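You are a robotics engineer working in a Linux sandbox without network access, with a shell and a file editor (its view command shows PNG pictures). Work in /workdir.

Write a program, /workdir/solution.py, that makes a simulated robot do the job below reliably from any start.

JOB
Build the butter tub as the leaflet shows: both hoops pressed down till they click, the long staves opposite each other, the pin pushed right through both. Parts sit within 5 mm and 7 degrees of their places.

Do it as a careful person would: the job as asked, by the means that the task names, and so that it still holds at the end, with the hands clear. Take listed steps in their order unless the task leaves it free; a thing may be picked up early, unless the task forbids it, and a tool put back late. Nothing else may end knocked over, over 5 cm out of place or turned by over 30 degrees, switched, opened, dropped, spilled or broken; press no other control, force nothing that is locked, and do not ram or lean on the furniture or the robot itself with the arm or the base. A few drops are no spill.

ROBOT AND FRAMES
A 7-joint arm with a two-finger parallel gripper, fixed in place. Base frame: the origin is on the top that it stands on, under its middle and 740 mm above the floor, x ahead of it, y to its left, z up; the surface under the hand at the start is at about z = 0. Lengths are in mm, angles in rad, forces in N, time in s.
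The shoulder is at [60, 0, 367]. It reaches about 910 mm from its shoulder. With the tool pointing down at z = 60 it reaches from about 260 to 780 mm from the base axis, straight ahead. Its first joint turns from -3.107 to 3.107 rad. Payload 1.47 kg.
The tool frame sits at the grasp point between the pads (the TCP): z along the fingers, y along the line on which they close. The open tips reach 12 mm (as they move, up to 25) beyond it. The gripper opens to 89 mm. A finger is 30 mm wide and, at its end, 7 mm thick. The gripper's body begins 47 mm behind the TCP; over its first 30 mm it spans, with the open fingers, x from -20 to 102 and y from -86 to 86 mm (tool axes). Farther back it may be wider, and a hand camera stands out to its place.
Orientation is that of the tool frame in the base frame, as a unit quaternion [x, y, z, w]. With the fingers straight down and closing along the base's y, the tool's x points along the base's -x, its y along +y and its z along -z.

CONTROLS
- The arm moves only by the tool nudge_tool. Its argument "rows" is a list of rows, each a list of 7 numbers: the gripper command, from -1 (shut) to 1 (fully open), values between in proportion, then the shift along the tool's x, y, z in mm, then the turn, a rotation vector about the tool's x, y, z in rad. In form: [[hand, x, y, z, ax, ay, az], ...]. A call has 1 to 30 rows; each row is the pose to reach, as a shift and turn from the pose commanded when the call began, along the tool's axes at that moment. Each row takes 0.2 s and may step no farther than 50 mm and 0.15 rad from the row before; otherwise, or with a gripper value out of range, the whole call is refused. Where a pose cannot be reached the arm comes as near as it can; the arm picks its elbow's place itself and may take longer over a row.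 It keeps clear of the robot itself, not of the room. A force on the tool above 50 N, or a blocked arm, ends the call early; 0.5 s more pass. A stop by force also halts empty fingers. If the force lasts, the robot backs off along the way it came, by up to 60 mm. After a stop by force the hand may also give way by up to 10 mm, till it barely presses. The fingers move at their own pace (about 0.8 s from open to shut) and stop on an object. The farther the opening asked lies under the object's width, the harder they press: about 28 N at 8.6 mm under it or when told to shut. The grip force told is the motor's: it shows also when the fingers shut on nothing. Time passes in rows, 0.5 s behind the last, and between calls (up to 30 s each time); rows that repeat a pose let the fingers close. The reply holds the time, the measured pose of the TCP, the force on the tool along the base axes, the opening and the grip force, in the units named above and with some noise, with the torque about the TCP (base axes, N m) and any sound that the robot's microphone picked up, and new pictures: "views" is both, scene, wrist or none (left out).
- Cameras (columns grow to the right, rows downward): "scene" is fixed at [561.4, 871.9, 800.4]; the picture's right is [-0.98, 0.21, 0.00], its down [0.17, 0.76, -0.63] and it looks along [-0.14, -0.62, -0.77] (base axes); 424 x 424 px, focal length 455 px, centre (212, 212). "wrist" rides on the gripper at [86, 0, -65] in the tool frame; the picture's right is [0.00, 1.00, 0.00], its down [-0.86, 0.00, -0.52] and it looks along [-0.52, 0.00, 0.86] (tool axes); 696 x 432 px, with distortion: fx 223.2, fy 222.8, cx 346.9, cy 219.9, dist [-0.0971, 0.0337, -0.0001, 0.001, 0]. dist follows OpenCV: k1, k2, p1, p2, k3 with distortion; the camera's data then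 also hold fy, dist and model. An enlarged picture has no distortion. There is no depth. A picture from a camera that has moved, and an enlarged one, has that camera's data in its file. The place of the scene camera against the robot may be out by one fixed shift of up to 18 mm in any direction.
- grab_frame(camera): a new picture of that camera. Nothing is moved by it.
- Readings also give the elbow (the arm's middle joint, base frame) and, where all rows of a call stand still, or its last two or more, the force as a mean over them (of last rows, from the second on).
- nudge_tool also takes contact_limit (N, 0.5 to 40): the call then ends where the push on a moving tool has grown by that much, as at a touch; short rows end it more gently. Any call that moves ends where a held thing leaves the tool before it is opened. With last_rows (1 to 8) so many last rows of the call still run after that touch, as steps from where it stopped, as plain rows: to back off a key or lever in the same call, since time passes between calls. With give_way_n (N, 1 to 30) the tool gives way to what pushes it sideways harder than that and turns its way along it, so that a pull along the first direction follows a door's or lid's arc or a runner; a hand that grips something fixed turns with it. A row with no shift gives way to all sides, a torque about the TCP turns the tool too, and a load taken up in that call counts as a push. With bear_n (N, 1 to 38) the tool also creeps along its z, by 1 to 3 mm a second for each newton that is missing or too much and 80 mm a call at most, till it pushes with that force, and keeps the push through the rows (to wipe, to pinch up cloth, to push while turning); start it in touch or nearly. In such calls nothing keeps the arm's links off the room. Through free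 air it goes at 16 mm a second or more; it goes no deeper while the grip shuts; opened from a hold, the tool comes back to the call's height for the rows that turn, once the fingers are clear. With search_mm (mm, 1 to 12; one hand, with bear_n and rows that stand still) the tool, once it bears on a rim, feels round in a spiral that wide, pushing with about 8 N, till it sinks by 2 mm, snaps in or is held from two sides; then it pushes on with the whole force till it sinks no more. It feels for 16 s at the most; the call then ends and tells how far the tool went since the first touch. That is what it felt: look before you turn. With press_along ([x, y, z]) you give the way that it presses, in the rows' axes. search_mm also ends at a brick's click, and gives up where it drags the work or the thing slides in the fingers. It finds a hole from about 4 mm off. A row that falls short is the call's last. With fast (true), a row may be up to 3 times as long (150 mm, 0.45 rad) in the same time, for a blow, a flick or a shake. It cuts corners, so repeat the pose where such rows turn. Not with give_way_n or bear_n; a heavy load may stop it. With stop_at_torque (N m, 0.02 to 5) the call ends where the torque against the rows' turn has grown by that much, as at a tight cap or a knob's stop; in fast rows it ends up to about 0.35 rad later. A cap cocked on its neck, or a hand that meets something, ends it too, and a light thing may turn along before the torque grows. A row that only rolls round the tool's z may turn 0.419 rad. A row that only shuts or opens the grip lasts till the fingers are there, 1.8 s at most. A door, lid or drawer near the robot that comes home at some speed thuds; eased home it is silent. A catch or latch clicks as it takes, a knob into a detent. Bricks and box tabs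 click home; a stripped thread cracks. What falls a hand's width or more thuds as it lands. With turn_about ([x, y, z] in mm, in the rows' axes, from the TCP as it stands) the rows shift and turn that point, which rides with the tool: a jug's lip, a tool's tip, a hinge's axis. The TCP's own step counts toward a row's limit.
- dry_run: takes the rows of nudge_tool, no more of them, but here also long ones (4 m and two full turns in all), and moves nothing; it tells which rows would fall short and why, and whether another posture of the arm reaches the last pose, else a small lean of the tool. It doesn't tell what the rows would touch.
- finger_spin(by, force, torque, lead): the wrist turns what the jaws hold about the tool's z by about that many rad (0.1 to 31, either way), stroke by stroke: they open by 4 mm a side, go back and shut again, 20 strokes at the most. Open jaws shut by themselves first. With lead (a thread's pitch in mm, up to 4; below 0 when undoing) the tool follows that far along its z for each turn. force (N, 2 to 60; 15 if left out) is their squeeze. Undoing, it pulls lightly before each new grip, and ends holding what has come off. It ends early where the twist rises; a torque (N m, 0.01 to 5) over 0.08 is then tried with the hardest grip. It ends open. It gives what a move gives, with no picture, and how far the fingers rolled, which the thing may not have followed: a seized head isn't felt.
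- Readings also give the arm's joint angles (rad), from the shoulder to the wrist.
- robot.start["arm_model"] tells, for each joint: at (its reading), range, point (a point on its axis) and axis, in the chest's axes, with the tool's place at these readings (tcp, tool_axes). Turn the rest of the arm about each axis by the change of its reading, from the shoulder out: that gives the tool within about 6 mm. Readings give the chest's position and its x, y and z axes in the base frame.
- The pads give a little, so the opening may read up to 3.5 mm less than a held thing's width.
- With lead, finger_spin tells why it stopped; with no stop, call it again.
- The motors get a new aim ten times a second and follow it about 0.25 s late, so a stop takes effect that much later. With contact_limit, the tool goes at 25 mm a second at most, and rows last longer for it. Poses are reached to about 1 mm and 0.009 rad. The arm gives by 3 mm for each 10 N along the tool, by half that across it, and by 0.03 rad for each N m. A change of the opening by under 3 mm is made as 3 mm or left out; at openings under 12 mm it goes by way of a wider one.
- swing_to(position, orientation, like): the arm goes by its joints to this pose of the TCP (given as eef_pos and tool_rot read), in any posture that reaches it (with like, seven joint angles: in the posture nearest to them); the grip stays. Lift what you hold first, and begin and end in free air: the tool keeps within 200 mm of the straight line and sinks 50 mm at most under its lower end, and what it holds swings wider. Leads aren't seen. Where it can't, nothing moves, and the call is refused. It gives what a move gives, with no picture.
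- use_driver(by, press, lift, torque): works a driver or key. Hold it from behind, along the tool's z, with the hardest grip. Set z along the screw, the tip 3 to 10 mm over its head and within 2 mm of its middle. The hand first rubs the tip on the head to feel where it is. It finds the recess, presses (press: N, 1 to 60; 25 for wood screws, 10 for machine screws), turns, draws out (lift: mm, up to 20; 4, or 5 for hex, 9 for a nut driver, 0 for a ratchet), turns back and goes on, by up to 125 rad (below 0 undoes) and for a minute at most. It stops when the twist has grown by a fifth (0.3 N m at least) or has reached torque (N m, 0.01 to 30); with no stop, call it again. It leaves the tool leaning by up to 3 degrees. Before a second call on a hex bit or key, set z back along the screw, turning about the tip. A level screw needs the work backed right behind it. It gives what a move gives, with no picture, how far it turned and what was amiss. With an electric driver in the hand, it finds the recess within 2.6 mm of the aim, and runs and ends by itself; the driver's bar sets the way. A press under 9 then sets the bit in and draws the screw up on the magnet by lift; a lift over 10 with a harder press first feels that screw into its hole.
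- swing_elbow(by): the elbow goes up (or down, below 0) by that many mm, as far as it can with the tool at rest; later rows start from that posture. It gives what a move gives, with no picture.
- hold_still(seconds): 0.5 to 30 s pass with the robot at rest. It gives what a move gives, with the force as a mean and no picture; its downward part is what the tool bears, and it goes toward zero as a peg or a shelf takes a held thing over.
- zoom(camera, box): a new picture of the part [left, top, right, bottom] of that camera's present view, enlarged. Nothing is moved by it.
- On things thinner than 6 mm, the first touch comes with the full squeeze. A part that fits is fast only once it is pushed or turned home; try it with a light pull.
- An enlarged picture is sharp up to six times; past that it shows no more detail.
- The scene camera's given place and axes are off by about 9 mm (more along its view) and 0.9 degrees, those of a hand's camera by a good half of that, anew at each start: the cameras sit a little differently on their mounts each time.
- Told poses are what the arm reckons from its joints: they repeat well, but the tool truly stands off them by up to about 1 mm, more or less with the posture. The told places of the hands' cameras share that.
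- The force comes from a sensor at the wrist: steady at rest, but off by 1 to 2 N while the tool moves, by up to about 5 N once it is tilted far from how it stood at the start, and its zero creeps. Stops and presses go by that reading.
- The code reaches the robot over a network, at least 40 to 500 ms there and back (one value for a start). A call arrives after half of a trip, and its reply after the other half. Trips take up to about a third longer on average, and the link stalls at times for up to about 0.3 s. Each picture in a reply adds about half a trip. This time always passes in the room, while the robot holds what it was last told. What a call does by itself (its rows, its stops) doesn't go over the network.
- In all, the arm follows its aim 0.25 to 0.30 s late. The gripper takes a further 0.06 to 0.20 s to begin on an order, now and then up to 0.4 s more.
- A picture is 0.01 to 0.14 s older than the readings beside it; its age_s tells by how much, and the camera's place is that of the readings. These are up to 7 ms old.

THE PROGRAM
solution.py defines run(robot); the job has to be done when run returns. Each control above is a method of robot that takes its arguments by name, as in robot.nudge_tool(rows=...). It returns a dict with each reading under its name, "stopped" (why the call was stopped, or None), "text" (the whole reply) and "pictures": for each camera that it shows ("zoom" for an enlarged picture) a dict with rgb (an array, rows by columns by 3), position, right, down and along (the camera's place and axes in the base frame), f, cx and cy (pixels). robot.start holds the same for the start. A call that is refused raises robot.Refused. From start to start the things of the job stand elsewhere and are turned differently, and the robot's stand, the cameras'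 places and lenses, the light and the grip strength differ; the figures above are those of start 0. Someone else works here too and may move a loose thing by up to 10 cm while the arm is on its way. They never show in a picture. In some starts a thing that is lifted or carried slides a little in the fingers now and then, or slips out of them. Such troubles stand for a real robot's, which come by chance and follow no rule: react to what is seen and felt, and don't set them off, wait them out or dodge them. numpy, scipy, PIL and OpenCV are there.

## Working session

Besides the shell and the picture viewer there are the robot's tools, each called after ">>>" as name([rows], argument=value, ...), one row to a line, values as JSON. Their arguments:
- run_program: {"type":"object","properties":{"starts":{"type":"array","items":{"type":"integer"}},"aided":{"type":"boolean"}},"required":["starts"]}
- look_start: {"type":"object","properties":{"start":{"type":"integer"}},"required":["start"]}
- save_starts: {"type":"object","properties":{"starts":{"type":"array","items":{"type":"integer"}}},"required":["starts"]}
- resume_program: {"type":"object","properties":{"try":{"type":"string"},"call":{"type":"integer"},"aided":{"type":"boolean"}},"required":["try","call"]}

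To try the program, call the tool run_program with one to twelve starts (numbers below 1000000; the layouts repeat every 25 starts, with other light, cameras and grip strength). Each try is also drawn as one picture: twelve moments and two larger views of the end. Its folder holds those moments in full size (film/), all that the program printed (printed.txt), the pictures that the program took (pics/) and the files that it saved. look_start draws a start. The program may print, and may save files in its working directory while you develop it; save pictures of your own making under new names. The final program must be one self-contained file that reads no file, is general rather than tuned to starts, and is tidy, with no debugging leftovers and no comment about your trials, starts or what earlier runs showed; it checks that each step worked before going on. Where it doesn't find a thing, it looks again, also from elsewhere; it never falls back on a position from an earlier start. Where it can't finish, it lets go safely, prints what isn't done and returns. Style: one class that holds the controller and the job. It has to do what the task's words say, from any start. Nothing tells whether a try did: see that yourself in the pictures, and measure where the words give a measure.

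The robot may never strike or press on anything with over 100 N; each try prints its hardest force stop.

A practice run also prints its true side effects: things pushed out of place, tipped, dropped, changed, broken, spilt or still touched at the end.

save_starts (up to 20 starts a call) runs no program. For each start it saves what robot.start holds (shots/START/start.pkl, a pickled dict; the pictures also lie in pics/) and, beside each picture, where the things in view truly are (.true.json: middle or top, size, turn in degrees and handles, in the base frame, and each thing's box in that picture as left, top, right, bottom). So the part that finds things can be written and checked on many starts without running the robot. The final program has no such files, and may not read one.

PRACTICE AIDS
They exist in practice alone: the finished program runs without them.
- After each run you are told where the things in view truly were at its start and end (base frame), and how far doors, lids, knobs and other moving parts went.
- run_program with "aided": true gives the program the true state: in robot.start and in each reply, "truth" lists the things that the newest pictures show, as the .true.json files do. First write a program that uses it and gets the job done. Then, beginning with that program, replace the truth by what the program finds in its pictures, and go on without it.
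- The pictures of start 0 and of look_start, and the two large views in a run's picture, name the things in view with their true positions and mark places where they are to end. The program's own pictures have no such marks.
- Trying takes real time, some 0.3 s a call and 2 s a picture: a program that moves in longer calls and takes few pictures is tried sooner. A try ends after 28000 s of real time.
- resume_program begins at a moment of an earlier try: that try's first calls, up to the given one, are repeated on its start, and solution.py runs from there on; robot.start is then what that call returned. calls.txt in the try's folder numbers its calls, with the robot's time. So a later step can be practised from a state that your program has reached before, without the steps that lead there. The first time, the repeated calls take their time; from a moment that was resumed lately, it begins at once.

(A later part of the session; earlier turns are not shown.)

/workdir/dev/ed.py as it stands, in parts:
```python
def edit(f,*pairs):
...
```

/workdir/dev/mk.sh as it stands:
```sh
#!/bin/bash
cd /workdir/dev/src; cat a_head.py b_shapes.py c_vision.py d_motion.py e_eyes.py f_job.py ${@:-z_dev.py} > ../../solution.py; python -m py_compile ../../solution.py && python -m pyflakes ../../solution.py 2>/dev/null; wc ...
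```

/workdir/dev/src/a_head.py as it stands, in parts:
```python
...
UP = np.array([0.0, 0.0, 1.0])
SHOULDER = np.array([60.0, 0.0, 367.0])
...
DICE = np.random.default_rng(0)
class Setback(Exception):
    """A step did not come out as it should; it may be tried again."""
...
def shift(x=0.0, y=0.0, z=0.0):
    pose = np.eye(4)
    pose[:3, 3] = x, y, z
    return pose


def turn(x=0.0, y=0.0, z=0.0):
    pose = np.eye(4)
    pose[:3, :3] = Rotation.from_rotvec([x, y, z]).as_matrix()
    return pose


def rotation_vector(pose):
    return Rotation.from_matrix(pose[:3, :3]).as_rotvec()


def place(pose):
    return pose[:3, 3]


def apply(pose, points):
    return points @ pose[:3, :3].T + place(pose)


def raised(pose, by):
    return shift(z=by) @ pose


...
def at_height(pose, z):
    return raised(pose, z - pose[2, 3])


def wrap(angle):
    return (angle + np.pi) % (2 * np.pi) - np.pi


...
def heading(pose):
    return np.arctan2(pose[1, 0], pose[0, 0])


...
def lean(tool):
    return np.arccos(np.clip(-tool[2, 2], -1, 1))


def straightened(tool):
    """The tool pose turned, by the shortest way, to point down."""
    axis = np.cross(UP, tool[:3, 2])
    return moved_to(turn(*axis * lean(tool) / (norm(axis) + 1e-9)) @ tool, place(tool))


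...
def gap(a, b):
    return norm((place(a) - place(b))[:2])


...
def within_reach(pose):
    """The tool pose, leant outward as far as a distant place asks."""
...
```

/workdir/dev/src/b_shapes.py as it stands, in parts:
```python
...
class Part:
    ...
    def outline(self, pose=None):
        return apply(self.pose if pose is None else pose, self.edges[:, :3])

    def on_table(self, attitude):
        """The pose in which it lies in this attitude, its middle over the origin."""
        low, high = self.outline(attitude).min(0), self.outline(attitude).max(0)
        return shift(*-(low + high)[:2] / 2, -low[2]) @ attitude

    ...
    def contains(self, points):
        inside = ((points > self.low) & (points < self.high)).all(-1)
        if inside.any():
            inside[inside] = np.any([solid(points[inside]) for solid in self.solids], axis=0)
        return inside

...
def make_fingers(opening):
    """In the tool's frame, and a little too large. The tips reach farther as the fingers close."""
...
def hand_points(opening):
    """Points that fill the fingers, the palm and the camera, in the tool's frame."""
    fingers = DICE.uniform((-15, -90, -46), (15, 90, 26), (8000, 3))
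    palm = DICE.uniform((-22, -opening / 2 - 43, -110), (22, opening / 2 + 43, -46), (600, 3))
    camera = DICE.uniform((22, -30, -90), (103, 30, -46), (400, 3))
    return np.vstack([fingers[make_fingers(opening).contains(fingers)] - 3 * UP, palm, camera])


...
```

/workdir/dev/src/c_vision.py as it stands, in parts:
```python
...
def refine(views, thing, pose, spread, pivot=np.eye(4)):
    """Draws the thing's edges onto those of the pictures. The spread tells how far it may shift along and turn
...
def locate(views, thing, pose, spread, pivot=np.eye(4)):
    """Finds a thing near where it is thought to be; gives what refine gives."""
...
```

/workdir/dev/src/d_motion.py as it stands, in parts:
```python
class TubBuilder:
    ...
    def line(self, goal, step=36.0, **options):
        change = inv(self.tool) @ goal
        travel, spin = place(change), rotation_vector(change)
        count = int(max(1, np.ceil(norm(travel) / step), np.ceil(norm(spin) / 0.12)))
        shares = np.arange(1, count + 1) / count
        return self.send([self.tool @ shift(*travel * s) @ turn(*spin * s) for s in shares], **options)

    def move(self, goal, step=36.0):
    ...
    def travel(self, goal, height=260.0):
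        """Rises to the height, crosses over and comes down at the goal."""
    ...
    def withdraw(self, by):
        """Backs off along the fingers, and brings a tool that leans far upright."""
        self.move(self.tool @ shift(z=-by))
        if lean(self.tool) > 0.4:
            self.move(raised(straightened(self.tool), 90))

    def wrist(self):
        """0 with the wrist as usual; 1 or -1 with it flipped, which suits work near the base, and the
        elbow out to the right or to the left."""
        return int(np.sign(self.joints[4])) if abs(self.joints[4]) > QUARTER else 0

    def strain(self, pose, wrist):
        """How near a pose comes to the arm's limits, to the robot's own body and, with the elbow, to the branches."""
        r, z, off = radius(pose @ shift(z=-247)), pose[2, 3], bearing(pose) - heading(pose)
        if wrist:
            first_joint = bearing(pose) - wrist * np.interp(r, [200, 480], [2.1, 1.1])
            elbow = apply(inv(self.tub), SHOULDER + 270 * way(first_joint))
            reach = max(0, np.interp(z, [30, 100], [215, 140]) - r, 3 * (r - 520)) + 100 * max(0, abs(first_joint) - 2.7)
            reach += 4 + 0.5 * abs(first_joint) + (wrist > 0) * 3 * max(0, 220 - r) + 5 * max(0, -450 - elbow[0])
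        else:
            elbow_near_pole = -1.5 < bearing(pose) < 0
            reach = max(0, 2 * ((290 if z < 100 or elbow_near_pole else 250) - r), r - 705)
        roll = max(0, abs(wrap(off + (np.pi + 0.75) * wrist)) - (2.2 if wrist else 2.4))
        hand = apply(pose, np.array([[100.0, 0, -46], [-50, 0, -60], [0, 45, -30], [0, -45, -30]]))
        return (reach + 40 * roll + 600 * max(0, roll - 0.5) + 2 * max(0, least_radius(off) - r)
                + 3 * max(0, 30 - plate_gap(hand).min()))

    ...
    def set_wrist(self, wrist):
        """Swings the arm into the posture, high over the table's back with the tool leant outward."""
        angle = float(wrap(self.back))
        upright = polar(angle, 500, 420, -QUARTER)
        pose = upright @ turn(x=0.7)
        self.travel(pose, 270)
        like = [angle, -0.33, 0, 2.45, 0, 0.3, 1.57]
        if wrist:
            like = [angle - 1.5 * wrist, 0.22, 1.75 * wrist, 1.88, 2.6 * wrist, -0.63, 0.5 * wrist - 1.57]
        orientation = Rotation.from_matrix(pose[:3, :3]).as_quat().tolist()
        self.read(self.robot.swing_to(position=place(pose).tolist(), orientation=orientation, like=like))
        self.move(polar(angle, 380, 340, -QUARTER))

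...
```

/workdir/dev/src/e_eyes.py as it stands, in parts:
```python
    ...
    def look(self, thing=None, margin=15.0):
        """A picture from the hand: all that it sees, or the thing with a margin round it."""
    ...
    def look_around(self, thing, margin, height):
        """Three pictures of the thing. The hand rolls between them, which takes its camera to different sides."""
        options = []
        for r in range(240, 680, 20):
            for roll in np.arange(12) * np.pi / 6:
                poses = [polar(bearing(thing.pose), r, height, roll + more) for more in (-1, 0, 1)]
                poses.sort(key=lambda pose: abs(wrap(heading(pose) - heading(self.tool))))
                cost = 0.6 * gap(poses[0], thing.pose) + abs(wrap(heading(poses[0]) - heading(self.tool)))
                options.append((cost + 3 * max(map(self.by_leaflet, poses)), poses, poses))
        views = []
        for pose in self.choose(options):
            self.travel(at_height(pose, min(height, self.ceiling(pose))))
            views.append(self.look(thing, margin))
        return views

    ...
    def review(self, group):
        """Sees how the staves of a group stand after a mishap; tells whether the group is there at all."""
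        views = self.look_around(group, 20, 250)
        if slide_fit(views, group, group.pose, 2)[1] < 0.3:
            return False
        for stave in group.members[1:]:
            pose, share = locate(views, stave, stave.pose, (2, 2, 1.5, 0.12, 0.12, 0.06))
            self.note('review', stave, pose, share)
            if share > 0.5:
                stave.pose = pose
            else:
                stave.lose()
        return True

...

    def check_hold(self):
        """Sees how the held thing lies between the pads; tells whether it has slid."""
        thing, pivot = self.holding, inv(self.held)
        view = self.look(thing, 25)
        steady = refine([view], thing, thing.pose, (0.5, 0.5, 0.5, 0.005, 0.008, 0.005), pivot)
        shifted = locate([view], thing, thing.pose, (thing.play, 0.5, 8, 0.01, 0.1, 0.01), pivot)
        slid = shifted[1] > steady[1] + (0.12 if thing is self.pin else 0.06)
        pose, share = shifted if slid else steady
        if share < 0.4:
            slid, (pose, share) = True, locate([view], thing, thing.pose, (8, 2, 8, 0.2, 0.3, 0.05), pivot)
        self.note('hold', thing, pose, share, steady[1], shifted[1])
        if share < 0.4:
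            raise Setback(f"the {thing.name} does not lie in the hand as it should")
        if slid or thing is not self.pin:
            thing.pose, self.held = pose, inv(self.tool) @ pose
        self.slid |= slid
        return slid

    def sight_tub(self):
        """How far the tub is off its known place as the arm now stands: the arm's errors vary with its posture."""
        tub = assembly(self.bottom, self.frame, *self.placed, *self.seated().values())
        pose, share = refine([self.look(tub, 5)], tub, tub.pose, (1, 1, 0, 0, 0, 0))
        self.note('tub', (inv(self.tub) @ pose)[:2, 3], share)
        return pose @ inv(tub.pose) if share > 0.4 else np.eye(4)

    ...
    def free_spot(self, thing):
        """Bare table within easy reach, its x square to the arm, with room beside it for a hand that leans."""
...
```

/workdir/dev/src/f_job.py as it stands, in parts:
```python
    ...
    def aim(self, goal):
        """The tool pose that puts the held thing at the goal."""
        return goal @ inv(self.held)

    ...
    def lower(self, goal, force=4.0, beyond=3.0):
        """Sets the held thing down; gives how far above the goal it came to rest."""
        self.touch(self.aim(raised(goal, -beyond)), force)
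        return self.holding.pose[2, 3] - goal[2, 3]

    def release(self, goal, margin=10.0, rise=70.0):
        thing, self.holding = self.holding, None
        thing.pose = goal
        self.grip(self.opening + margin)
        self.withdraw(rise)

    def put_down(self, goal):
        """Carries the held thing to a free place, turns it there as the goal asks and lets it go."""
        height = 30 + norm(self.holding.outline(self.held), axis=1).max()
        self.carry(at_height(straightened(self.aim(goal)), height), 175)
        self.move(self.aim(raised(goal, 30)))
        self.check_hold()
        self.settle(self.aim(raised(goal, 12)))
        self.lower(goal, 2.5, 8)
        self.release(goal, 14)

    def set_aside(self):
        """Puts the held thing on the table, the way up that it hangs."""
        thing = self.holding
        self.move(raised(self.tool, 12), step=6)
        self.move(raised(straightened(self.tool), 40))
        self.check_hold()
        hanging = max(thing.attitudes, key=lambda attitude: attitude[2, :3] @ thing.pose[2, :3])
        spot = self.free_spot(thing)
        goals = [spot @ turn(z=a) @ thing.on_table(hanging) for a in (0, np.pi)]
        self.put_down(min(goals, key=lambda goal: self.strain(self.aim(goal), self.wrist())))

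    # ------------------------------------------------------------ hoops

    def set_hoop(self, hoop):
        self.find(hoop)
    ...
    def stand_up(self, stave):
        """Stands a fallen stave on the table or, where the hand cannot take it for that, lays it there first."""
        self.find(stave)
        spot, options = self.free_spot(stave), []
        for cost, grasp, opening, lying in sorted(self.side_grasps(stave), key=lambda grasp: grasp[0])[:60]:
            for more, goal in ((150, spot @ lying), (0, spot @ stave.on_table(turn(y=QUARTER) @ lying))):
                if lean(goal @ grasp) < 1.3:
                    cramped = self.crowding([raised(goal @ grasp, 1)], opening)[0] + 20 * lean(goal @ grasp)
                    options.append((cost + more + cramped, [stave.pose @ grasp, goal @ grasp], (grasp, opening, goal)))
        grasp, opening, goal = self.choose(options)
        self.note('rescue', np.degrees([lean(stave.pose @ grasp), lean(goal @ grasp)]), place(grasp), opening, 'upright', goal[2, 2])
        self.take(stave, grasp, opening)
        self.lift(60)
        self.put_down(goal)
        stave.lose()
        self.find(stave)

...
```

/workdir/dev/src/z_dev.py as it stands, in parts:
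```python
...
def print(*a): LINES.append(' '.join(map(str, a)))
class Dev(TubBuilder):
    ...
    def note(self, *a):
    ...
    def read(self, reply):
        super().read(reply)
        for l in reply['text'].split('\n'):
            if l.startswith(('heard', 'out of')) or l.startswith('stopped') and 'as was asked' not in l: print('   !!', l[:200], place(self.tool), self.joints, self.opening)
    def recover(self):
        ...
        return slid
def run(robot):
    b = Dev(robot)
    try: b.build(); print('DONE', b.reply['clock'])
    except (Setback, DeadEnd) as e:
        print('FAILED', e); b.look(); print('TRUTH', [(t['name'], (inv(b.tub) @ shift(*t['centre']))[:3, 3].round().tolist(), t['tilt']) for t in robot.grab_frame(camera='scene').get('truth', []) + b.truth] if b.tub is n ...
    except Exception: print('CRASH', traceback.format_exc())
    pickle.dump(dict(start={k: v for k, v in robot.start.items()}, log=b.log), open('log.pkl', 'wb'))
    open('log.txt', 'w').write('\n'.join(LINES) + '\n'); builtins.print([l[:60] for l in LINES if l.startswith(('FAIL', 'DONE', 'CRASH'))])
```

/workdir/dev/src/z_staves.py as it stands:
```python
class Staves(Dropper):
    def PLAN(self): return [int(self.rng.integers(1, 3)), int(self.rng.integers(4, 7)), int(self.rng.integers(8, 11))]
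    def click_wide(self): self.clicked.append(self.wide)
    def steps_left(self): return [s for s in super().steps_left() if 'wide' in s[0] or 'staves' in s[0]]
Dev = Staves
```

View /workdir/dev/a.png

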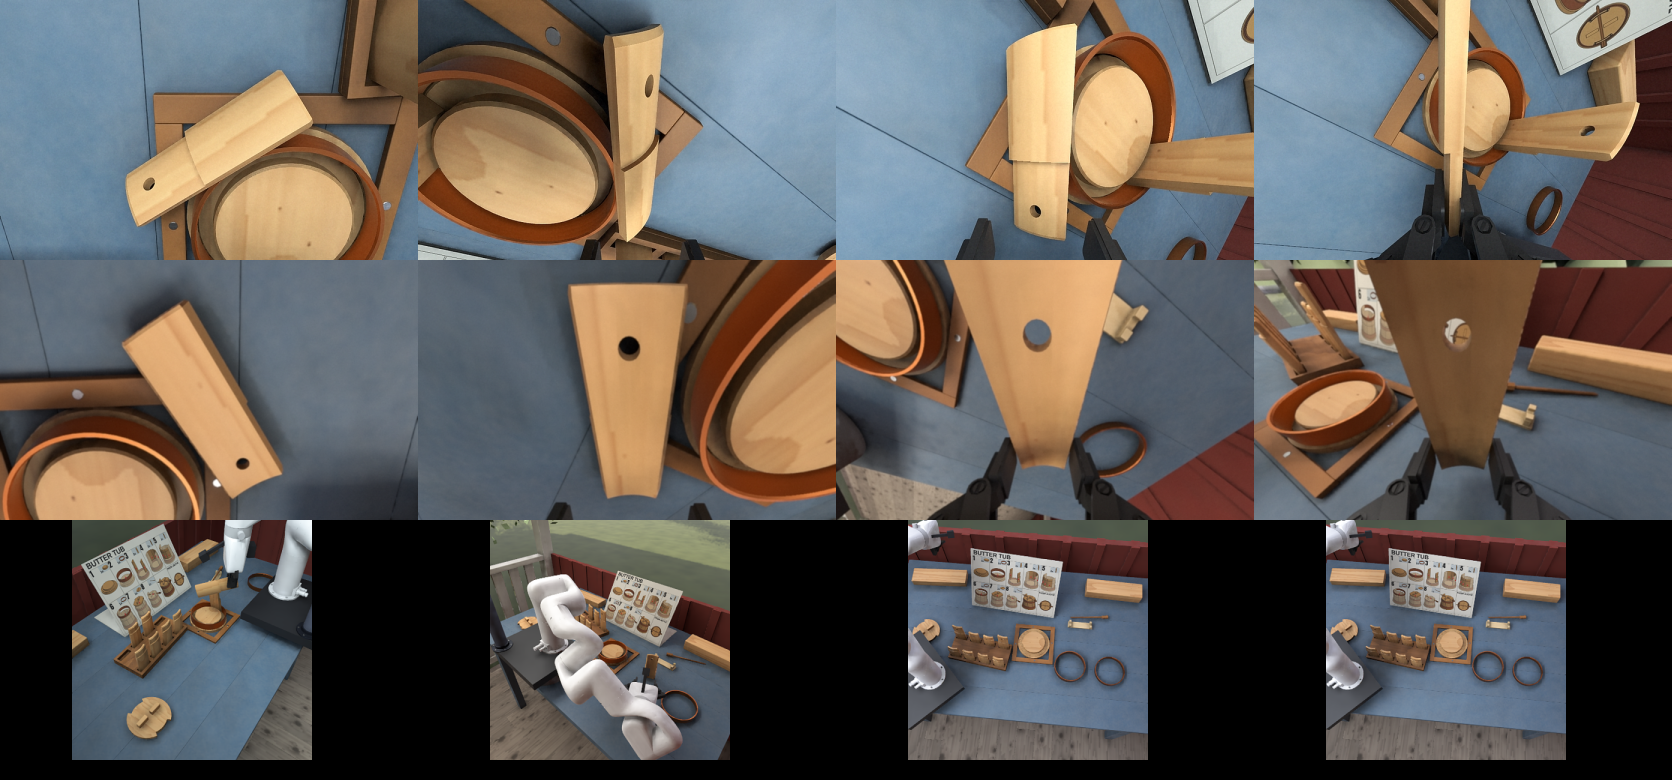

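```bash
cd /workdir/dev; cat > e5.py <<'E'
from ed import edit
edit('b_shapes.py',
('''    return np.vstack([fingers[make_fingers(opening).contains(fingers)] - 3 * UP, palm, camera])''','''    wrist = DICE.uniform((-48, -48, -260), (48, 48, -100), (400, 3))
    return np.vstack([fingers[make_fingers(opening).contains(fingers)] - 3 * UP, palm, camera, wrist])'''),
('the palm and the camera','the palm, the camera and the wrist'))
edit('d_motion.py',
('''        self.move(self.tool @ shift(z=-by))
''','''        self.line(within_reach(self.tool @ shift(z=-by)))
'''),
('''5 * max(0, -450 - elbow[0])
''','''5 * max(0, -450 - elbow[0])
            reach += 400 * (lean(pose) > 0.9)
'''),
('''        angle = float(wrap(self.back))
''','''        angle = self.back if self.tub is None else self.back - max(0, -200 - apply(inv(self.tub), SHOULDER)[0]) / 350
        angle = float(wrap(angle))
'''))
edit('e_eyes.py',
('cost = 0.6 * gap(poses[0], thing.pose) + abs(wrap(heading(poses[0]) - heading(self.tool)))','''off = gap(poses[0], thing.pose)
                cost = max(0.1 * off, 0.6 * off - 30) + abs(wrap(heading(poses[0]) - heading(self.tool)))'''),
('''            if share > 0.5:
                stave.pose = pose''','''            if share > 0.42:
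                stave.pose = pose'''),
('    def check_hold(self):','    def sight_tub','''    def see_hold(self):
        """Sees how the held thing lies between the pads; tells whether it could be made out."""
        thing, pivot = self.holding, inv(self.held)
        view = self.look(thing, 25)
        steady = refine([view], thing, thing.pose, (0.5, 0.5, 0.5, 0.005, 0.008, 0.005), pivot)
        shifted = locate([view], thing, thing.pose, (thing.play, 0.5, 8, 0.01, 0.1, 0.01), pivot)
        if max(steady[1], shifted[1]) < 0.45:
            shifted = locate([view], thing, thing.pose, (8, 2, 8, 0.15, 0.3, 0.05), pivot)
        slid = shifted[1] > steady[1] + (0.12 if thing is self.pin else 0.06)
        pose, share = shifted if slid else steady
        self.note('hold', thing, pose, share, steady[1], shifted[1])
        if share > 0.4 and (slid or thing is not self.pin):
            thing.pose, self.held = pose, inv(self.tool) @ pose
        self.slid |= slid
        return share > 0.4

    def check_hold(self):
        if not self.see_hold():
            raise Setback(f"the {self.holding.name} does not lie in the hand as it should")

'''))
edit('f_job.py',
('    def put_down(self','    # ------------------------------------------------------------ hoops','''    def put_down(self, goal):
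        """Carries the held thing to a free place, turns it there as the goal asks and lets it go."""
        thing = self.holding
        size = norm(thing.outline(self.held), axis=1).max()
        self.travel(at_height(straightened(self.aim(goal)), size + 30), 185 + self.tool[2, 3] - thing.outline()[:, 2].min())
        self.move(self.aim(raised(goal, 45)))
        self.move(self.aim(raised(goal, 12 if self.see_hold() else 40)))
        self.lower(goal, 2.5, 25)
        self.release(goal, 14)

    def set_aside(self):
        """Puts the held thing on the table, about the way up that it hangs."""
        thing = self.holding
        self.move(raised(self.tool, 12), step=6)
        self.move(raised(straightened(self.tool), 40))
        self.see_hold()
        hanging = max(thing.attitudes, key=lambda attitude: attitude[2, :3] @ thing.pose[2, :3])
        if hanging[2, :3] @ thing.pose[2, :3] < 0.85:
            hanging = turn(z=-heading(self.tool)) @ thing.pose
        spot = self.free_spot(thing)
        goals = [spot @ turn(z=a) @ thing.on_table(hanging) for a in (0, np.pi)]
        self.put_down(min(goals, key=lambda goal: self.strain(self.aim(goal), self.wrist())))

'''),
('''                if lean(goal @ grasp) < 1.3:
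''','''                if lean(goal @ grasp) < 1.3 and (more or abs(lying[2, 0]) > 0.99 and grasp[2, 3] > 50):
'''))
edit('z_dev.py',('    def check_hold(self):','def run(','''    def see_hold(self):
        was, s0, self.slid = self.held, self.slid, False; ok = super().see_hold()
        if self.slid: d = self.held @ inv(was); print('EVENT slide', self.holding.name, place(d), np.degrees(rotation_vector(d))[1].round())
        self.slid |= s0; return ok
'''),("print('   !!', l[:200],","print('   !!', l.split('; the comm')[0].replace('approached as far as the arm can', '')[:150],"))
E
python e5.py; ./mk.sh z_dev.py y_drop.py z_staves.py
```

```text
1604 ../../solution.py
```

>>> run_program(starts=[301,309,324], aided=true)

```text
start 301: the program ran to its end; ended at 1277 s after 651 calls; force stops 0; side effects: bt hoop top is still touched; picture: runs/057_start301/film.png
truly, at the start (base frame, mm): long stave middle [397.0, 580.0, 77.0], turned -86.0 degrees; short stave middle [308.0, 573.0, 58.0], turned -86.0 degrees; short stave middle [312.0, 504.0, 58.0], turned -86.0 degrees; short stave middle [317.0, 434.0, 58.0], turned -86.0 degrees; long stave middle [411.0, 370.0, 77.0], turned -86.0 degrees; short stave middle [322.0, 364.0, 58.0], turned -86.0 degrees; short stave middle [402.0, 510.0, 58.0], turned -86.0 degrees; short stave middle [407.0, 440.0, 58.0], turned -86.0 degrees; tub lid middle [168.0, 701.0, 17.0], turned -1.0 degrees; locking pin middle [405.0, -37.0, 22.0], turned -77.0 degrees; wide hoop middle [272.0, 54.0, 14.0], turned -85.0 degrees; narrow hoop middle [205.0, -139.0, 10.0], turned -61.0 degrees; tub bottom middle [270.0, 230.0, 15.0], turned -90.0 degrees; tub leaflet middle [565.0, 291.0, 133.0], turned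 -92.0 degrees; stave stand middle [359.0, 472.0, 11.0], turned -86.0 degrees
truly, at the end (base frame, mm): long stave middle [270.0, 289.0, 85.0], turned 180.0 degrees; short stave middle [329.0, 230.0, 66.0], turned 90.0 degrees; short stave middle [312.0, 271.0, 66.0], turned 134.0 degrees; short stave middle [317.0, 434.0, 58.0], turned -86.0 degrees; long stave middle [270.0, 170.0, 85.0], turned 0.0 degrees; short stave middle [322.0, 364.0, 58.0], turned -86.0 degrees; short stave middle [311.0, 189.0, 66.0], turned 45.0 degrees; short stave middle [265.0, -227.0, 7.0], turned -43.0 degrees; tub lid middle [168.0, 701.0, 17.0], turned -1.0 degrees; locking pin middle [405.0, -37.0, 22.0], turned -77.0 degrees; wide hoop middle [270.0, 229.0, 27.0], turned -84.0 degrees; narrow hoop middle [201.0, -136.0, 10.0], turned -61.0 degrees; pin rest middle [404.0, -33.0, 12.0], turned -77.0 degrees; juniper billet middle [590.0, -150.0, 28.0], turned -92.0 degrees; tub bottom middle [270.0, 230.0, 15.0], turned -90.0 degrees
['FAILED too many tries went wrong']

start 309: the program ran to its end; ended at 687 s after 296 calls; force stops 0; side effects: none; picture: runs/057_start309/film.png
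truly, at the start (base frame, mm): long stave middle [436.0, 203.0, 77.0], turned -105.0 degrees; short stave middle [349.0, 226.0, 58.0], turned -105.0 degrees; short stave middle [331.0, 158.0, 58.0], turned -105.0 degrees; short stave middle [313.0, 91.0, 58.0], turned -105.0 degrees; long stave middle [381.0, 0.0, 77.0], turned -105.0 degrees; short stave middle [294.0, 23.0, 58.0], turned -105.0 degrees; short stave middle [418.0, 135.0, 58.0], turned -105.0 degrees; short stave middle [400.0, 67.0, 58.0], turned -105.0 degrees; tub lid middle [142.0, 386.0, 17.0], turned -10.0 degrees; locking pin middle [485.0, -459.0, 7.0], turned 112.0 degrees; wide hoop middle [200.0, -365.0, 14.0], turned -102.0 degrees; narrow hoop middle [217.0, -562.0, 10.0], turned -87.0 degrees; juniper billet middle [590.0, 350.0, 20.0], turned -87.0 degrees; stave stand middle [365.0, 113.0, 11.0], turned -105.0 degrees
truly, at the end (base frame, mm): long stave middle [268.0, -229.0, 85.0], turned 0.0 degrees; short stave middle [349.0, 226.0, 58.0], turned -105.0 degrees; short stave middle [331.0, 158.0, 58.0], turned -105.0 degrees; short stave middle [313.0, 91.0, 58.0], turned -105.0 degrees; long stave middle [323.0, -145.0, 66.0], turned -154.0 degrees; short stave middle [294.0, 23.0, 58.0], turned -105.0 degrees; short stave middle [418.0, 135.0, 58.0], turned -105.0 degrees; short stave middle [400.0, 67.0, 58.0], turned -105.0 degrees; tub lid middle [142.0, 386.0, 17.0], turned -10.0 degrees; locking pin middle [485.0, -459.0, 7.0], turned 112.0 degrees; wide hoop middle [270.0, -170.0, 27.0], turned -73.0 degrees; narrow hoop middle [217.0, -562.0, 10.0], turned -87.0 degrees; pin rest middle [390.0, -390.0, 12.0], turned -90.0 degrees
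['FAILED the long stave is nowhere to be seen']

start 324: the program ran to its end; ended at 824 s after 466 calls; force stops 0; side effects: none; picture: runs/057_start324/film.png
truly, at the start (base frame, mm): long stave middle [273.0, 99.0, 77.0], turned -53.0 degrees; short stave middle [201.0, 44.0, 58.0], turned -53.0 degrees; short stave middle [244.0, -11.0, 58.0], turned -53.0 degrees; short stave middle [286.0, -67.0, 58.0], turned -53.0 degrees; long stave middle [400.0, -69.0, 77.0], turned -53.0 degrees; short stave middle [328.0, -123.0, 58.0], turned -53.0 degrees; short stave middle [315.0, 43.0, 58.0], turned -53.0 degrees; short stave middle [358.0, -13.0, 58.0], turned -53.0 degrees; tub lid middle [157.0, 241.0, 17.0], turned 92.0 degrees; locking pin middle [828.0, -210.0, 7.0], turned -40.0 degrees; wide hoop middle [577.0, -339.0, 14.0], turned -48.0 degrees; narrow hoop middle [706.0, -473.0, 10.0], turned -70.0 degrees; tub bottom middle [523.0, -141.0, 15.0], turned -45.0 degrees; stave stand middle [300.0, -12.0, 11.0], turned -53.0 degrees; tub leaflet middle [626.0, 124.0, 133.0], turned -50.0 degrees; pin rest middle [764.0, -212.0, 12.0], turned -45.0 degrees
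truly, at the end (base frame, mm): long stave middle [481.0, -99.0, 85.0], turned -134.0 degrees; short stave middle [201.0, 44.0, 58.0], turned -53.0 degrees; short stave middle [244.0, -11.0, 58.0], turned -53.0 degrees; short stave middle [286.0, -67.0, 58.0], turned -53.0 degrees; long stave middle [565.0, -184.0, 85.0], turned 45.0 degrees; short stave middle [328.0, -123.0, 58.0], turned -53.0 degrees; short stave middle [315.0, 43.0, 58.0], turned -53.0 degrees; short stave middle [480.0, 3.0, 7.0], turned -65.0 degrees; tub lid middle [157.0, 241.0, 17.0], turned 92.0 degrees; locking pin middle [828.0, -210.0, 7.0], turned -40.0 degrees; wide hoop middle [523.0, -141.0, 27.0], turned -18.0 degrees; narrow hoop middle [706.0, -473.0, 10.0], turned -70.0 degrees; tub leaflet middle [626.0, 124.0, 133.0], turned -50.0 degrees; tub bottom middle [524.0, -141.0, 15.0], turned -45.0 degrees; stave stand middle [300.0, -12.0, 11.0], turned -53.0 degrees; pin rest middle [764.0, -212.0, 12.0], turned -45.0 degrees
['FAILED too many tries went wrong']
```

```bash
cd /workdir; wc -l dev/src/*; cat dev/mk.sh; cat dev/sum.sh; ls runs | tail -20
```

```text
  129 dev/src/a_head.py
  209 dev/src/b_shapes.py
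  276 dev/src/c_vision.py
  214 dev/src/d_motion.py
  283 dev/src/e_eyes.py
   19 dev/src/e_eyes0.py
  422 dev/src/f_job.py
   20 dev/src/y_drop.py
  109 dev/src/z_aid0.py
    3 dev/src/z_all.py
   31 dev/src/z_data.py
   46 dev/src/z_dev.py
    5 dev/src/z_staves.py
   28 dev/src/z_x.py
 1794 total
#!/bin/bash
cd /workdir/dev/src; cat a_head.py b_shapes.py c_vision.py d_motion.py e_eyes.py f_job.py ${@:-z_dev.py} > ../../solution.py; python -m py_compile ../../solution.py && python -m pyflakes ../../solution.py 2>/dev/null; wc -l ../../solution.py
#!/bin/bash
for d in /workdir/runs/$1_start*; do echo "== $(basename $d)"; grep -E 'EVENT|Refused|first|pin short |drag|^the|^too|FAIL|DONE|CRASH|INJECT|rescue|out of|left the|blocked|BAD' $d/log.txt | sed 's/  */ /g; s/ d \[.*\] \[.*\] 0/ 0/; s/; the commanded.*//' | cut -c1-${2:-110} | tr '\n' '|'; echo; done
052_start112
052_start113
052_start114
052_start115
053_start110
054_start113
055_start201
055_start203
055_start209
055_start210
055_start213
055_start216
055_start222
055_start224
056_start301
056_start309
056_start324
057_start301
057_start309
057_start324
```

```bash
cd /workdir; cat dev/src/a_head.py dev/src/b_shapes.py
```

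```text
"""Builds the butter tub: wide hoop, staves, narrow hoop, lid and pin, in the leaflet's order.

Lengths are in mm and angles in rad. A pose is a 4 x 4 matrix in the base frame. The tub's own
frame has its origin on the table under the bottom, x to the right (along the pin) and y to the back.
"""
from copy import copy

import cv2
import numpy as np
from scipy.optimize import least_squares
from scipy.spatial import cKDTree
from scipy.spatial.transform import Rotation
from numpy.linalg import inv, norm

UP = np.array([0.0, 0.0, 1.0])
SHOULDER = np.array([60.0, 0.0, 367.0])
DOWN = np.diag([1.0, -1.0, -1.0, 1.0])
QUARTER = np.pi / 2
DICE = np.random.default_rng(0)


class Setback(Exception):
    """A step did not come out as it should; it may be tried again."""


class DeadEnd(Exception):
    """The job cannot be finished."""


# ---------------------------------------------------------------- poses

def shift(x=0.0, y=0.0, z=0.0):
    pose = np.eye(4)
    pose[:3, 3] = x, y, z
    return pose


def turn(x=0.0, y=0.0, z=0.0):
    pose = np.eye(4)
    pose[:3, :3] = Rotation.from_rotvec([x, y, z]).as_matrix()
    return pose


def rotation_vector(pose):
    return Rotation.from_matrix(pose[:3, :3]).as_rotvec()


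def place(pose):
    return pose[:3, 3]


def apply(pose, points):
    return points @ pose[:3, :3].T + place(pose)


def raised(pose, by):
    return shift(z=by) @ pose


def moved_to(pose, point):
    return shift(*(point - place(pose))) @ pose


def at_height(pose, z):
    return raised(pose, z - pose[2, 3])


def wrap(angle):
    return (angle + np.pi) % (2 * np.pi) - np.pi


def way(angle):
    return np.array([np.cos(angle), np.sin(angle), 0.0])


def heading(pose):
    return np.arctan2(pose[1, 0], pose[0, 0])


def level(pose):
    return shift(*place(pose)) @ turn(z=heading(pose))


def lean(tool):
    return np.arccos(np.clip(-tool[2, 2], -1, 1))


def straightened(tool):
    """The tool pose turned, by the shortest way, to point down."""
    axis = np.cross(UP, tool[:3, 2])
    return moved_to(turn(*axis * lean(tool) / (norm(axis) + 1e-9)) @ tool, place(tool))


def bearing(pose):
    return np.arctan2(pose[1, 3] - SHOULDER[1], pose[0, 3] - SHOULDER[0])


def radius(pose):
    return norm((place(pose) - SHOULDER)[:2])


def gap(a, b):
    return norm((place(a) - place(b))[:2])


def polar(angle, r, z, roll=0.0):
    """The tool pointing down, r out from the shoulder's axis, its x turned by roll from outward."""
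    return shift(*SHOULDER[:2], z) @ turn(z=angle) @ shift(r) @ turn(z=roll) @ DOWN


def least_radius(off):
    """How far out the tool must stay, turned this far from outward, for its camera to clear the shoulder."""
    return np.sqrt(180 ** 2 - (100 * np.sin(off)) ** 2) - 100 * np.cos(off)


def within_reach(pose):
    """The tool pose, leant outward as far as a distant place asks."""
    sideways = np.cross(way(bearing(pose)), UP)
    for angle in np.arange(0, 0.6, 0.02):
        leant = moved_to(turn(*sideways * angle) @ pose, place(pose))
        if norm(place(pose) - 247 * leant[:3, 2] - 76 * np.cross(sideways, leant[:3, 2]) - SHOULDER) < 638:
            break
    return leant


def plate_gap(points):
    """How far points keep off the robot's plate, which overhangs the table."""
    return np.max([points[:, 0] - 131, abs(points[:, 1]) - 137, points[:, 2] - 100], axis=0)


# ---------------------------------------------------------------- the parts' shapes
# An edge sample is a row of point, direction and, for a round rod's outline, its signed radius.
# A solid is a function that tells which points lie inside it.

def arc(r, z, half=np.pi, middle=0.0, step=6.0):
    count = max(3, int(2 * half * r / step))
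    a = middle + half * np.linspace(-1, 1, 2 * count + 1)[1::2]
    zero = np.zeros(count)
    return np.c_[r * np.cos(a), r * np.sin(a), zero + z, -np.sin(a), np.cos(a), zero, zero]


def stroke(a, b, step=6.0, rod=0.0):
    a, b = np.array(a, float), np.array(b, float)
    count = max(2, int(norm(b - a) / step))
    t = np.linspace(0, 1, 2 * count + 1)[1::2, None]
    return np.c_[a + t * (b - a), np.tile((b - a) / norm(b - a), (count, 1)), np.zeros(count) + rod]


def rectangle(x, y, z, step=6.0):
    corners = [(x, y, z), (-x, y, z), (-x, -y, z), (x, -y, z)]
    return np.vstack([stroke(corners[k - 1], corners[k], step) for k in range(4)])


def carried(pose, edges):
    return np.c_[apply(pose, edges[:, :3]), edges[:, 3:6] @ pose[:3, :3].T, edges[:, 6]]


def ring(r0, r1, z0, z1, half=np.pi, pose=np.eye(4)):
    def inside(points):
        x, y, z = np.moveaxis(apply(inv(pose), points), -1, 0)
        r = np.hypot(x, y)
        return (r > r0 + 0.4) & (r < r1 - 0.4) & (z > z0) & (z < z1 - 0.4) & (x >= r * np.cos(half - 0.007))
    return inside


def block(x, y, z0, z1, pose=np.eye(4)):
    def inside(points):
        u, v, z = np.moveaxis(apply(inv(pose), points), -1, 0)
        return (abs(u) < x - 0.4) & (abs(v) < y - 0.4) & (z > z0) & (z < z1 - 0.4)
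    return inside


class Part:
    """A thing's shape, its pose once it is known, and how to hold it."""

    def __init__(self, name, edges, solids, turns=True, members=(), **traits):
        self.name, self.edges, self.solids, self.turns, self.members = name, np.vstack(edges), solids, turns, members
        self.low, self.high = self.edges[:, :3].min(0) - 2, self.edges[:, :3].max(0) + 2
        self.pose, self.last_seen = None, None
        self.rests, self.attitudes = [np.eye(4)], [np.eye(4)]
        vars(self).update(traits)

    def outline(self, pose=None):
        return apply(self.pose if pose is None else pose, self.edges[:, :3])

    def on_table(self, attitude):
        """The pose in which it lies in this attitude, its middle over the origin."""
        low, high = self.outline(attitude).min(0), self.outline(attitude).max(0)
        return shift(*-(low + high)[:2] / 2, -low[2]) @ attitude

    def put(self, pose):
        """Moves an assembly's members along with it."""
        for part, at in zip(self.members, self.places):
            part.pose = pose @ at

    def lose(self):
        self.last_seen, self.pose = self.pose, None

    def contains(self, points):
        inside = ((points > self.low) & (points < self.high)).all(-1)
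        if inside.any():
            inside[inside] = np.any([solid(points[inside]) for solid in self.solids], axis=0)
        return inside

    def looks(self, rest, steepest=0.3):
        """Of the resting thing: the level edges that show from most places above, points in it and points around it."""
        rays = np.array([UP + 0.4 * way(a) for a in np.arange(5) * 2 * np.pi / 5]) @ rest[:3, :3]
        path = self.edges[:, None, None, :3] + rays[:, None] * np.arange(1.5, 140, 2.5)[:, None]
        shown = (self.contains(path).any(2).sum(1) < 2) | (self.edges[:, 6] != 0)
        inside = DICE.uniform(self.low, self.high, (8000, 3))
        inside = inside[self.contains(inside)]
        standing = apply(rest, inside)
        around = DICE.uniform(standing.min(0) - 26, standing.max(0) + 26, (2000, 3)) * (1, 1, 0) + standing[:, 2].mean() * UP
        off = cKDTree(standing[:, :2]).query(around[:, :2])[0]
        outline = self.edges[shown & (abs(self.edges[:, 3:6] @ rest[2, :3]) <= steepest)]
        return DICE.permutation(outline), inside, apply(inv(rest), around[(off > 16) & (off < 26)])


def assembly(*parts):
    """Parts taken as one thing, in the frame of the first."""
    places = [inv(parts[0].pose) @ part.pose for part in parts]
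    edges = [carried(at, part.edges) for part, at in zip(parts, places)]
    solids = [lambda points, part=part, at=at: part.contains(apply(inv(at), points)) for part, at in zip(parts, places)]
    return Part(parts[0].name, edges, solids, members=parts, places=places, pose=parts[0].pose)


def make_fingers(opening):
    """In the tool's frame, and a little too large. The tips reach farther as the fingers close."""
    tip = 25.5 - 12.5 * (max(opening, 0) / 89) ** 2.5
    solids = [block(90, 90, -90, -46, shift(-66))]
    for side in (1, -1):
        solids += [block(16.5, width / 2 + 1, -46, tip - back, shift(y=side * (opening + width) / 2))
                   for width, back in ((9, 0), (18, 20), (40, 46))]
    return Part("fingers", [rectangle(110, 110, z, 100) for z in (-90, tip)], solids)


def hand_points(opening):
    """Points that fill the fingers, the palm, the camera and the wrist, in the tool's frame."""
    fingers = DICE.uniform((-15, -90, -46), (15, 90, 26), (8000, 3))
    palm = DICE.uniform((-22, -opening / 2 - 43, -110), (22, opening / 2 + 43, -46), (600, 3))
    camera = DICE.uniform((22, -30, -90), (103, 30, -46), (400, 3))
    wrist = DICE.uniform((-48, -48, -260), (48, 48, -100), (400, 3))
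    return np.vstack([fingers[make_fingers(opening).contains(fingers)] - 3 * UP, palm, camera, wrist])


def make_patch(spot, half):
    return Part("patch of table", [rectangle(half, half, 0, 50)], [], pose=shift(*place(spot)))


def make_plate():
    return Part("plate", [rectangle(131, 137, z, 100) for z in (65, 100)], [block(131, 137, 65, 100)], pose=np.eye(4))


def make_frame():
    edges = [rectangle(96.9, 96.9, 8.2), rectangle(77, 77, 8.2), rectangle(96.9, 96.9, 0)]
    return Part("frame", edges, [block(97, 10, 0, 8, turn(z=k * QUARTER) @ shift(y=87)) for k in range(4)])


def make_bottom():
    steps = [(76, 11.9), (66.7, 15.4), (54.4, 27.5), (52.7, 29.9)]
    edges = [arc(r, z) for r, z in [(76, 0), (54.4, 15.4), *steps]]
    return Part("tub bottom", edges, [ring(-1, r, 0, z) for r, z in steps], turns=False)


def make_hoop(name, inner, outer, height, **traits):
    edges = [arc(inner, 0), arc(outer, 0), arc(inner + 0.4, height - 0.4), arc(outer, height - 0.4)]
    return Part(name, edges, [ring(inner, outer, 0, height - 0.4)], turns=False, height=height, play=3, **traits)


STAVE_RADIUS = 60.45
STAVE_HALF_ANGLE = np.radians(22)
HOLE_HEIGHT = 116.5
PIN_ON_TABLE = shift(z=6.3) @ turn(y=-0.028)
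PIN_ON_REST = shift(3, 0, 22.2)
SLOTS = [shift(105 - 70 * (k % 4), 45 if k < 4 else -45) @ turn(z=-QUARTER) for k in range(8)]
SEATS = [(138 if angle in (0, 180) else 100, turn(z=np.radians(angle)) @ shift(STAVE_RADIUS, 0, 16))
         for angle in (0, 180, 90, 45, 135, -90, -45, -135)]


def make_stave(length):
    """Origin at the foot, midway between the pads that hold it; x points out of the tub."""
    profile = [(56, 0), (67.3, 0), (67.3, 77.5), (63.8, 77.5), (63.8, length - 3), (61.8, length), (57, length),
               (56, length - 3)]
    edges = [arc(r, z, STAVE_HALF_ANGLE, step=3) for r, z in profile[:-1]]
    for side in (way(STAVE_HALF_ANGLE), way(-STAVE_HALF_ANGLE)):
        corners = [r * side + z * UP for r, z in profile]
        edges += [stroke(a, b, 4 if norm(a - b) > 15 else 1.2) for a, b in zip(corners, np.roll(corners, 1, 0))]
    if length > HOLE_HEIGHT:
        edges += [carried(shift(r, 0, HOLE_HEIGHT) @ turn(y=QUARTER), arc(5, 0, step=2)) for r in (55.8, 63.6)]
    axis = shift(-STAVE_RADIUS)
    solids = [ring(*size, STAVE_HALF_ANGLE, axis)
              for size in ((56, 67.3, 0, 77.5), (56, 63.8, 0, length - 3), (57, 61.8, 0, length))]
    name = "long stave" if length > HOLE_HEIGHT else "short stave"
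    return Part(name, [carried(axis, e) for e in edges], solids, height=length, play=5,
                attitudes=[turn(y=QUARTER), turn(y=-QUARTER), np.eye(4)])


def make_stand():
    slots = [carried(slot, rectangle(9.5, 27.5, 22)) for slot in SLOTS]
    return Part("stave stand", [rectangle(140, 65, 22), rectangle(140, 65, 0), *slots], [block(140, 65, 0, 22)])


def make_lid():
    """The notches lie along x, the cleats along y."""
    notch, edges, solids = 0.474, [arc(9, 0)], [ring(-1, 54.7, 0, 13.8)]
    for half_turn in (np.eye(4), turn(z=np.pi)):
        outline = [carried(shift(y=26.5), rectangle(6.8, 18.4, z, 4)) for z in (13.8, 31.5)]
        for z in (4.7, 13.8):
            outline += [arc(54.7, z, notch, step=4), arc(66, z, QUARTER - notch, QUARTER, 4)]
            outline += [stroke(54.7 * way(a) + z * UP, 66 * way(a) + z * UP, 2.5) for a in (notch, -notch)]
        edges += [carried(half_turn, e) for e in outline]
        solids += [ring(0, 66, 4.7, 13.8, QUARTER - notch, half_turn @ turn(z=QUARTER)),
                   block(6.8, 18.4, 13, 31.5, half_turn @ shift(y=26.5))]
    return Part("tub lid", edges, solids, height=34, play=3)


def make_rest():
    edges, solids = [rectangle(59.7, 16, z, 4) for z in (0, 6)], [block(60, 16, 0, 6)]
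    for x in (50, -50):
        pegs = [shift(x, y) for y in (11, -11)]
        edges += [carried(peg, rectangle(4.8, 4.8, 24, 2)) for peg in pegs]
        solids += [block(5, 16, 0, 18.5, shift(x)), *(block(5, 5, 0, 24, peg) for peg in pegs)]
    return Part("pin rest", edges, solids)


def make_pin():
    """Origin in the middle, x toward the head."""
    along = turn(y=QUARTER)
    rims = (6.7, 94.4, 2), (8.5, 92.4, 2), (8.5, 63.8, 2), (1.6, -93.9, 0.7)
    edges = [carried(along, arc(r, x, step=step)) for r, x, step in rims]
    for side in (1, -1):
        edges += [stroke((-84, 0, 0), (63.8, 0, 0), 4, 3.75 * side), stroke((63.8, 0, 0), (92.4, 0, 0), 3, 8.5 * side),
                  stroke((-93.9, 0, 0), (-84, 0, 0), 2, side * np.linspace(1.9, 3.5, 4))]
    solids = [ring(-1, 3.75, -84, 65, pose=along), ring(-1, 8.4, 64.2, 92.6, pose=along),
              ring(-1, 6.7, 64.2, 94.4, pose=along)]
    return Part("locking pin", edges, solids, height=9, play=1, rests=[PIN_ON_TABLE, PIN_ON_REST],
                attitudes=[PIN_ON_TABLE])
```

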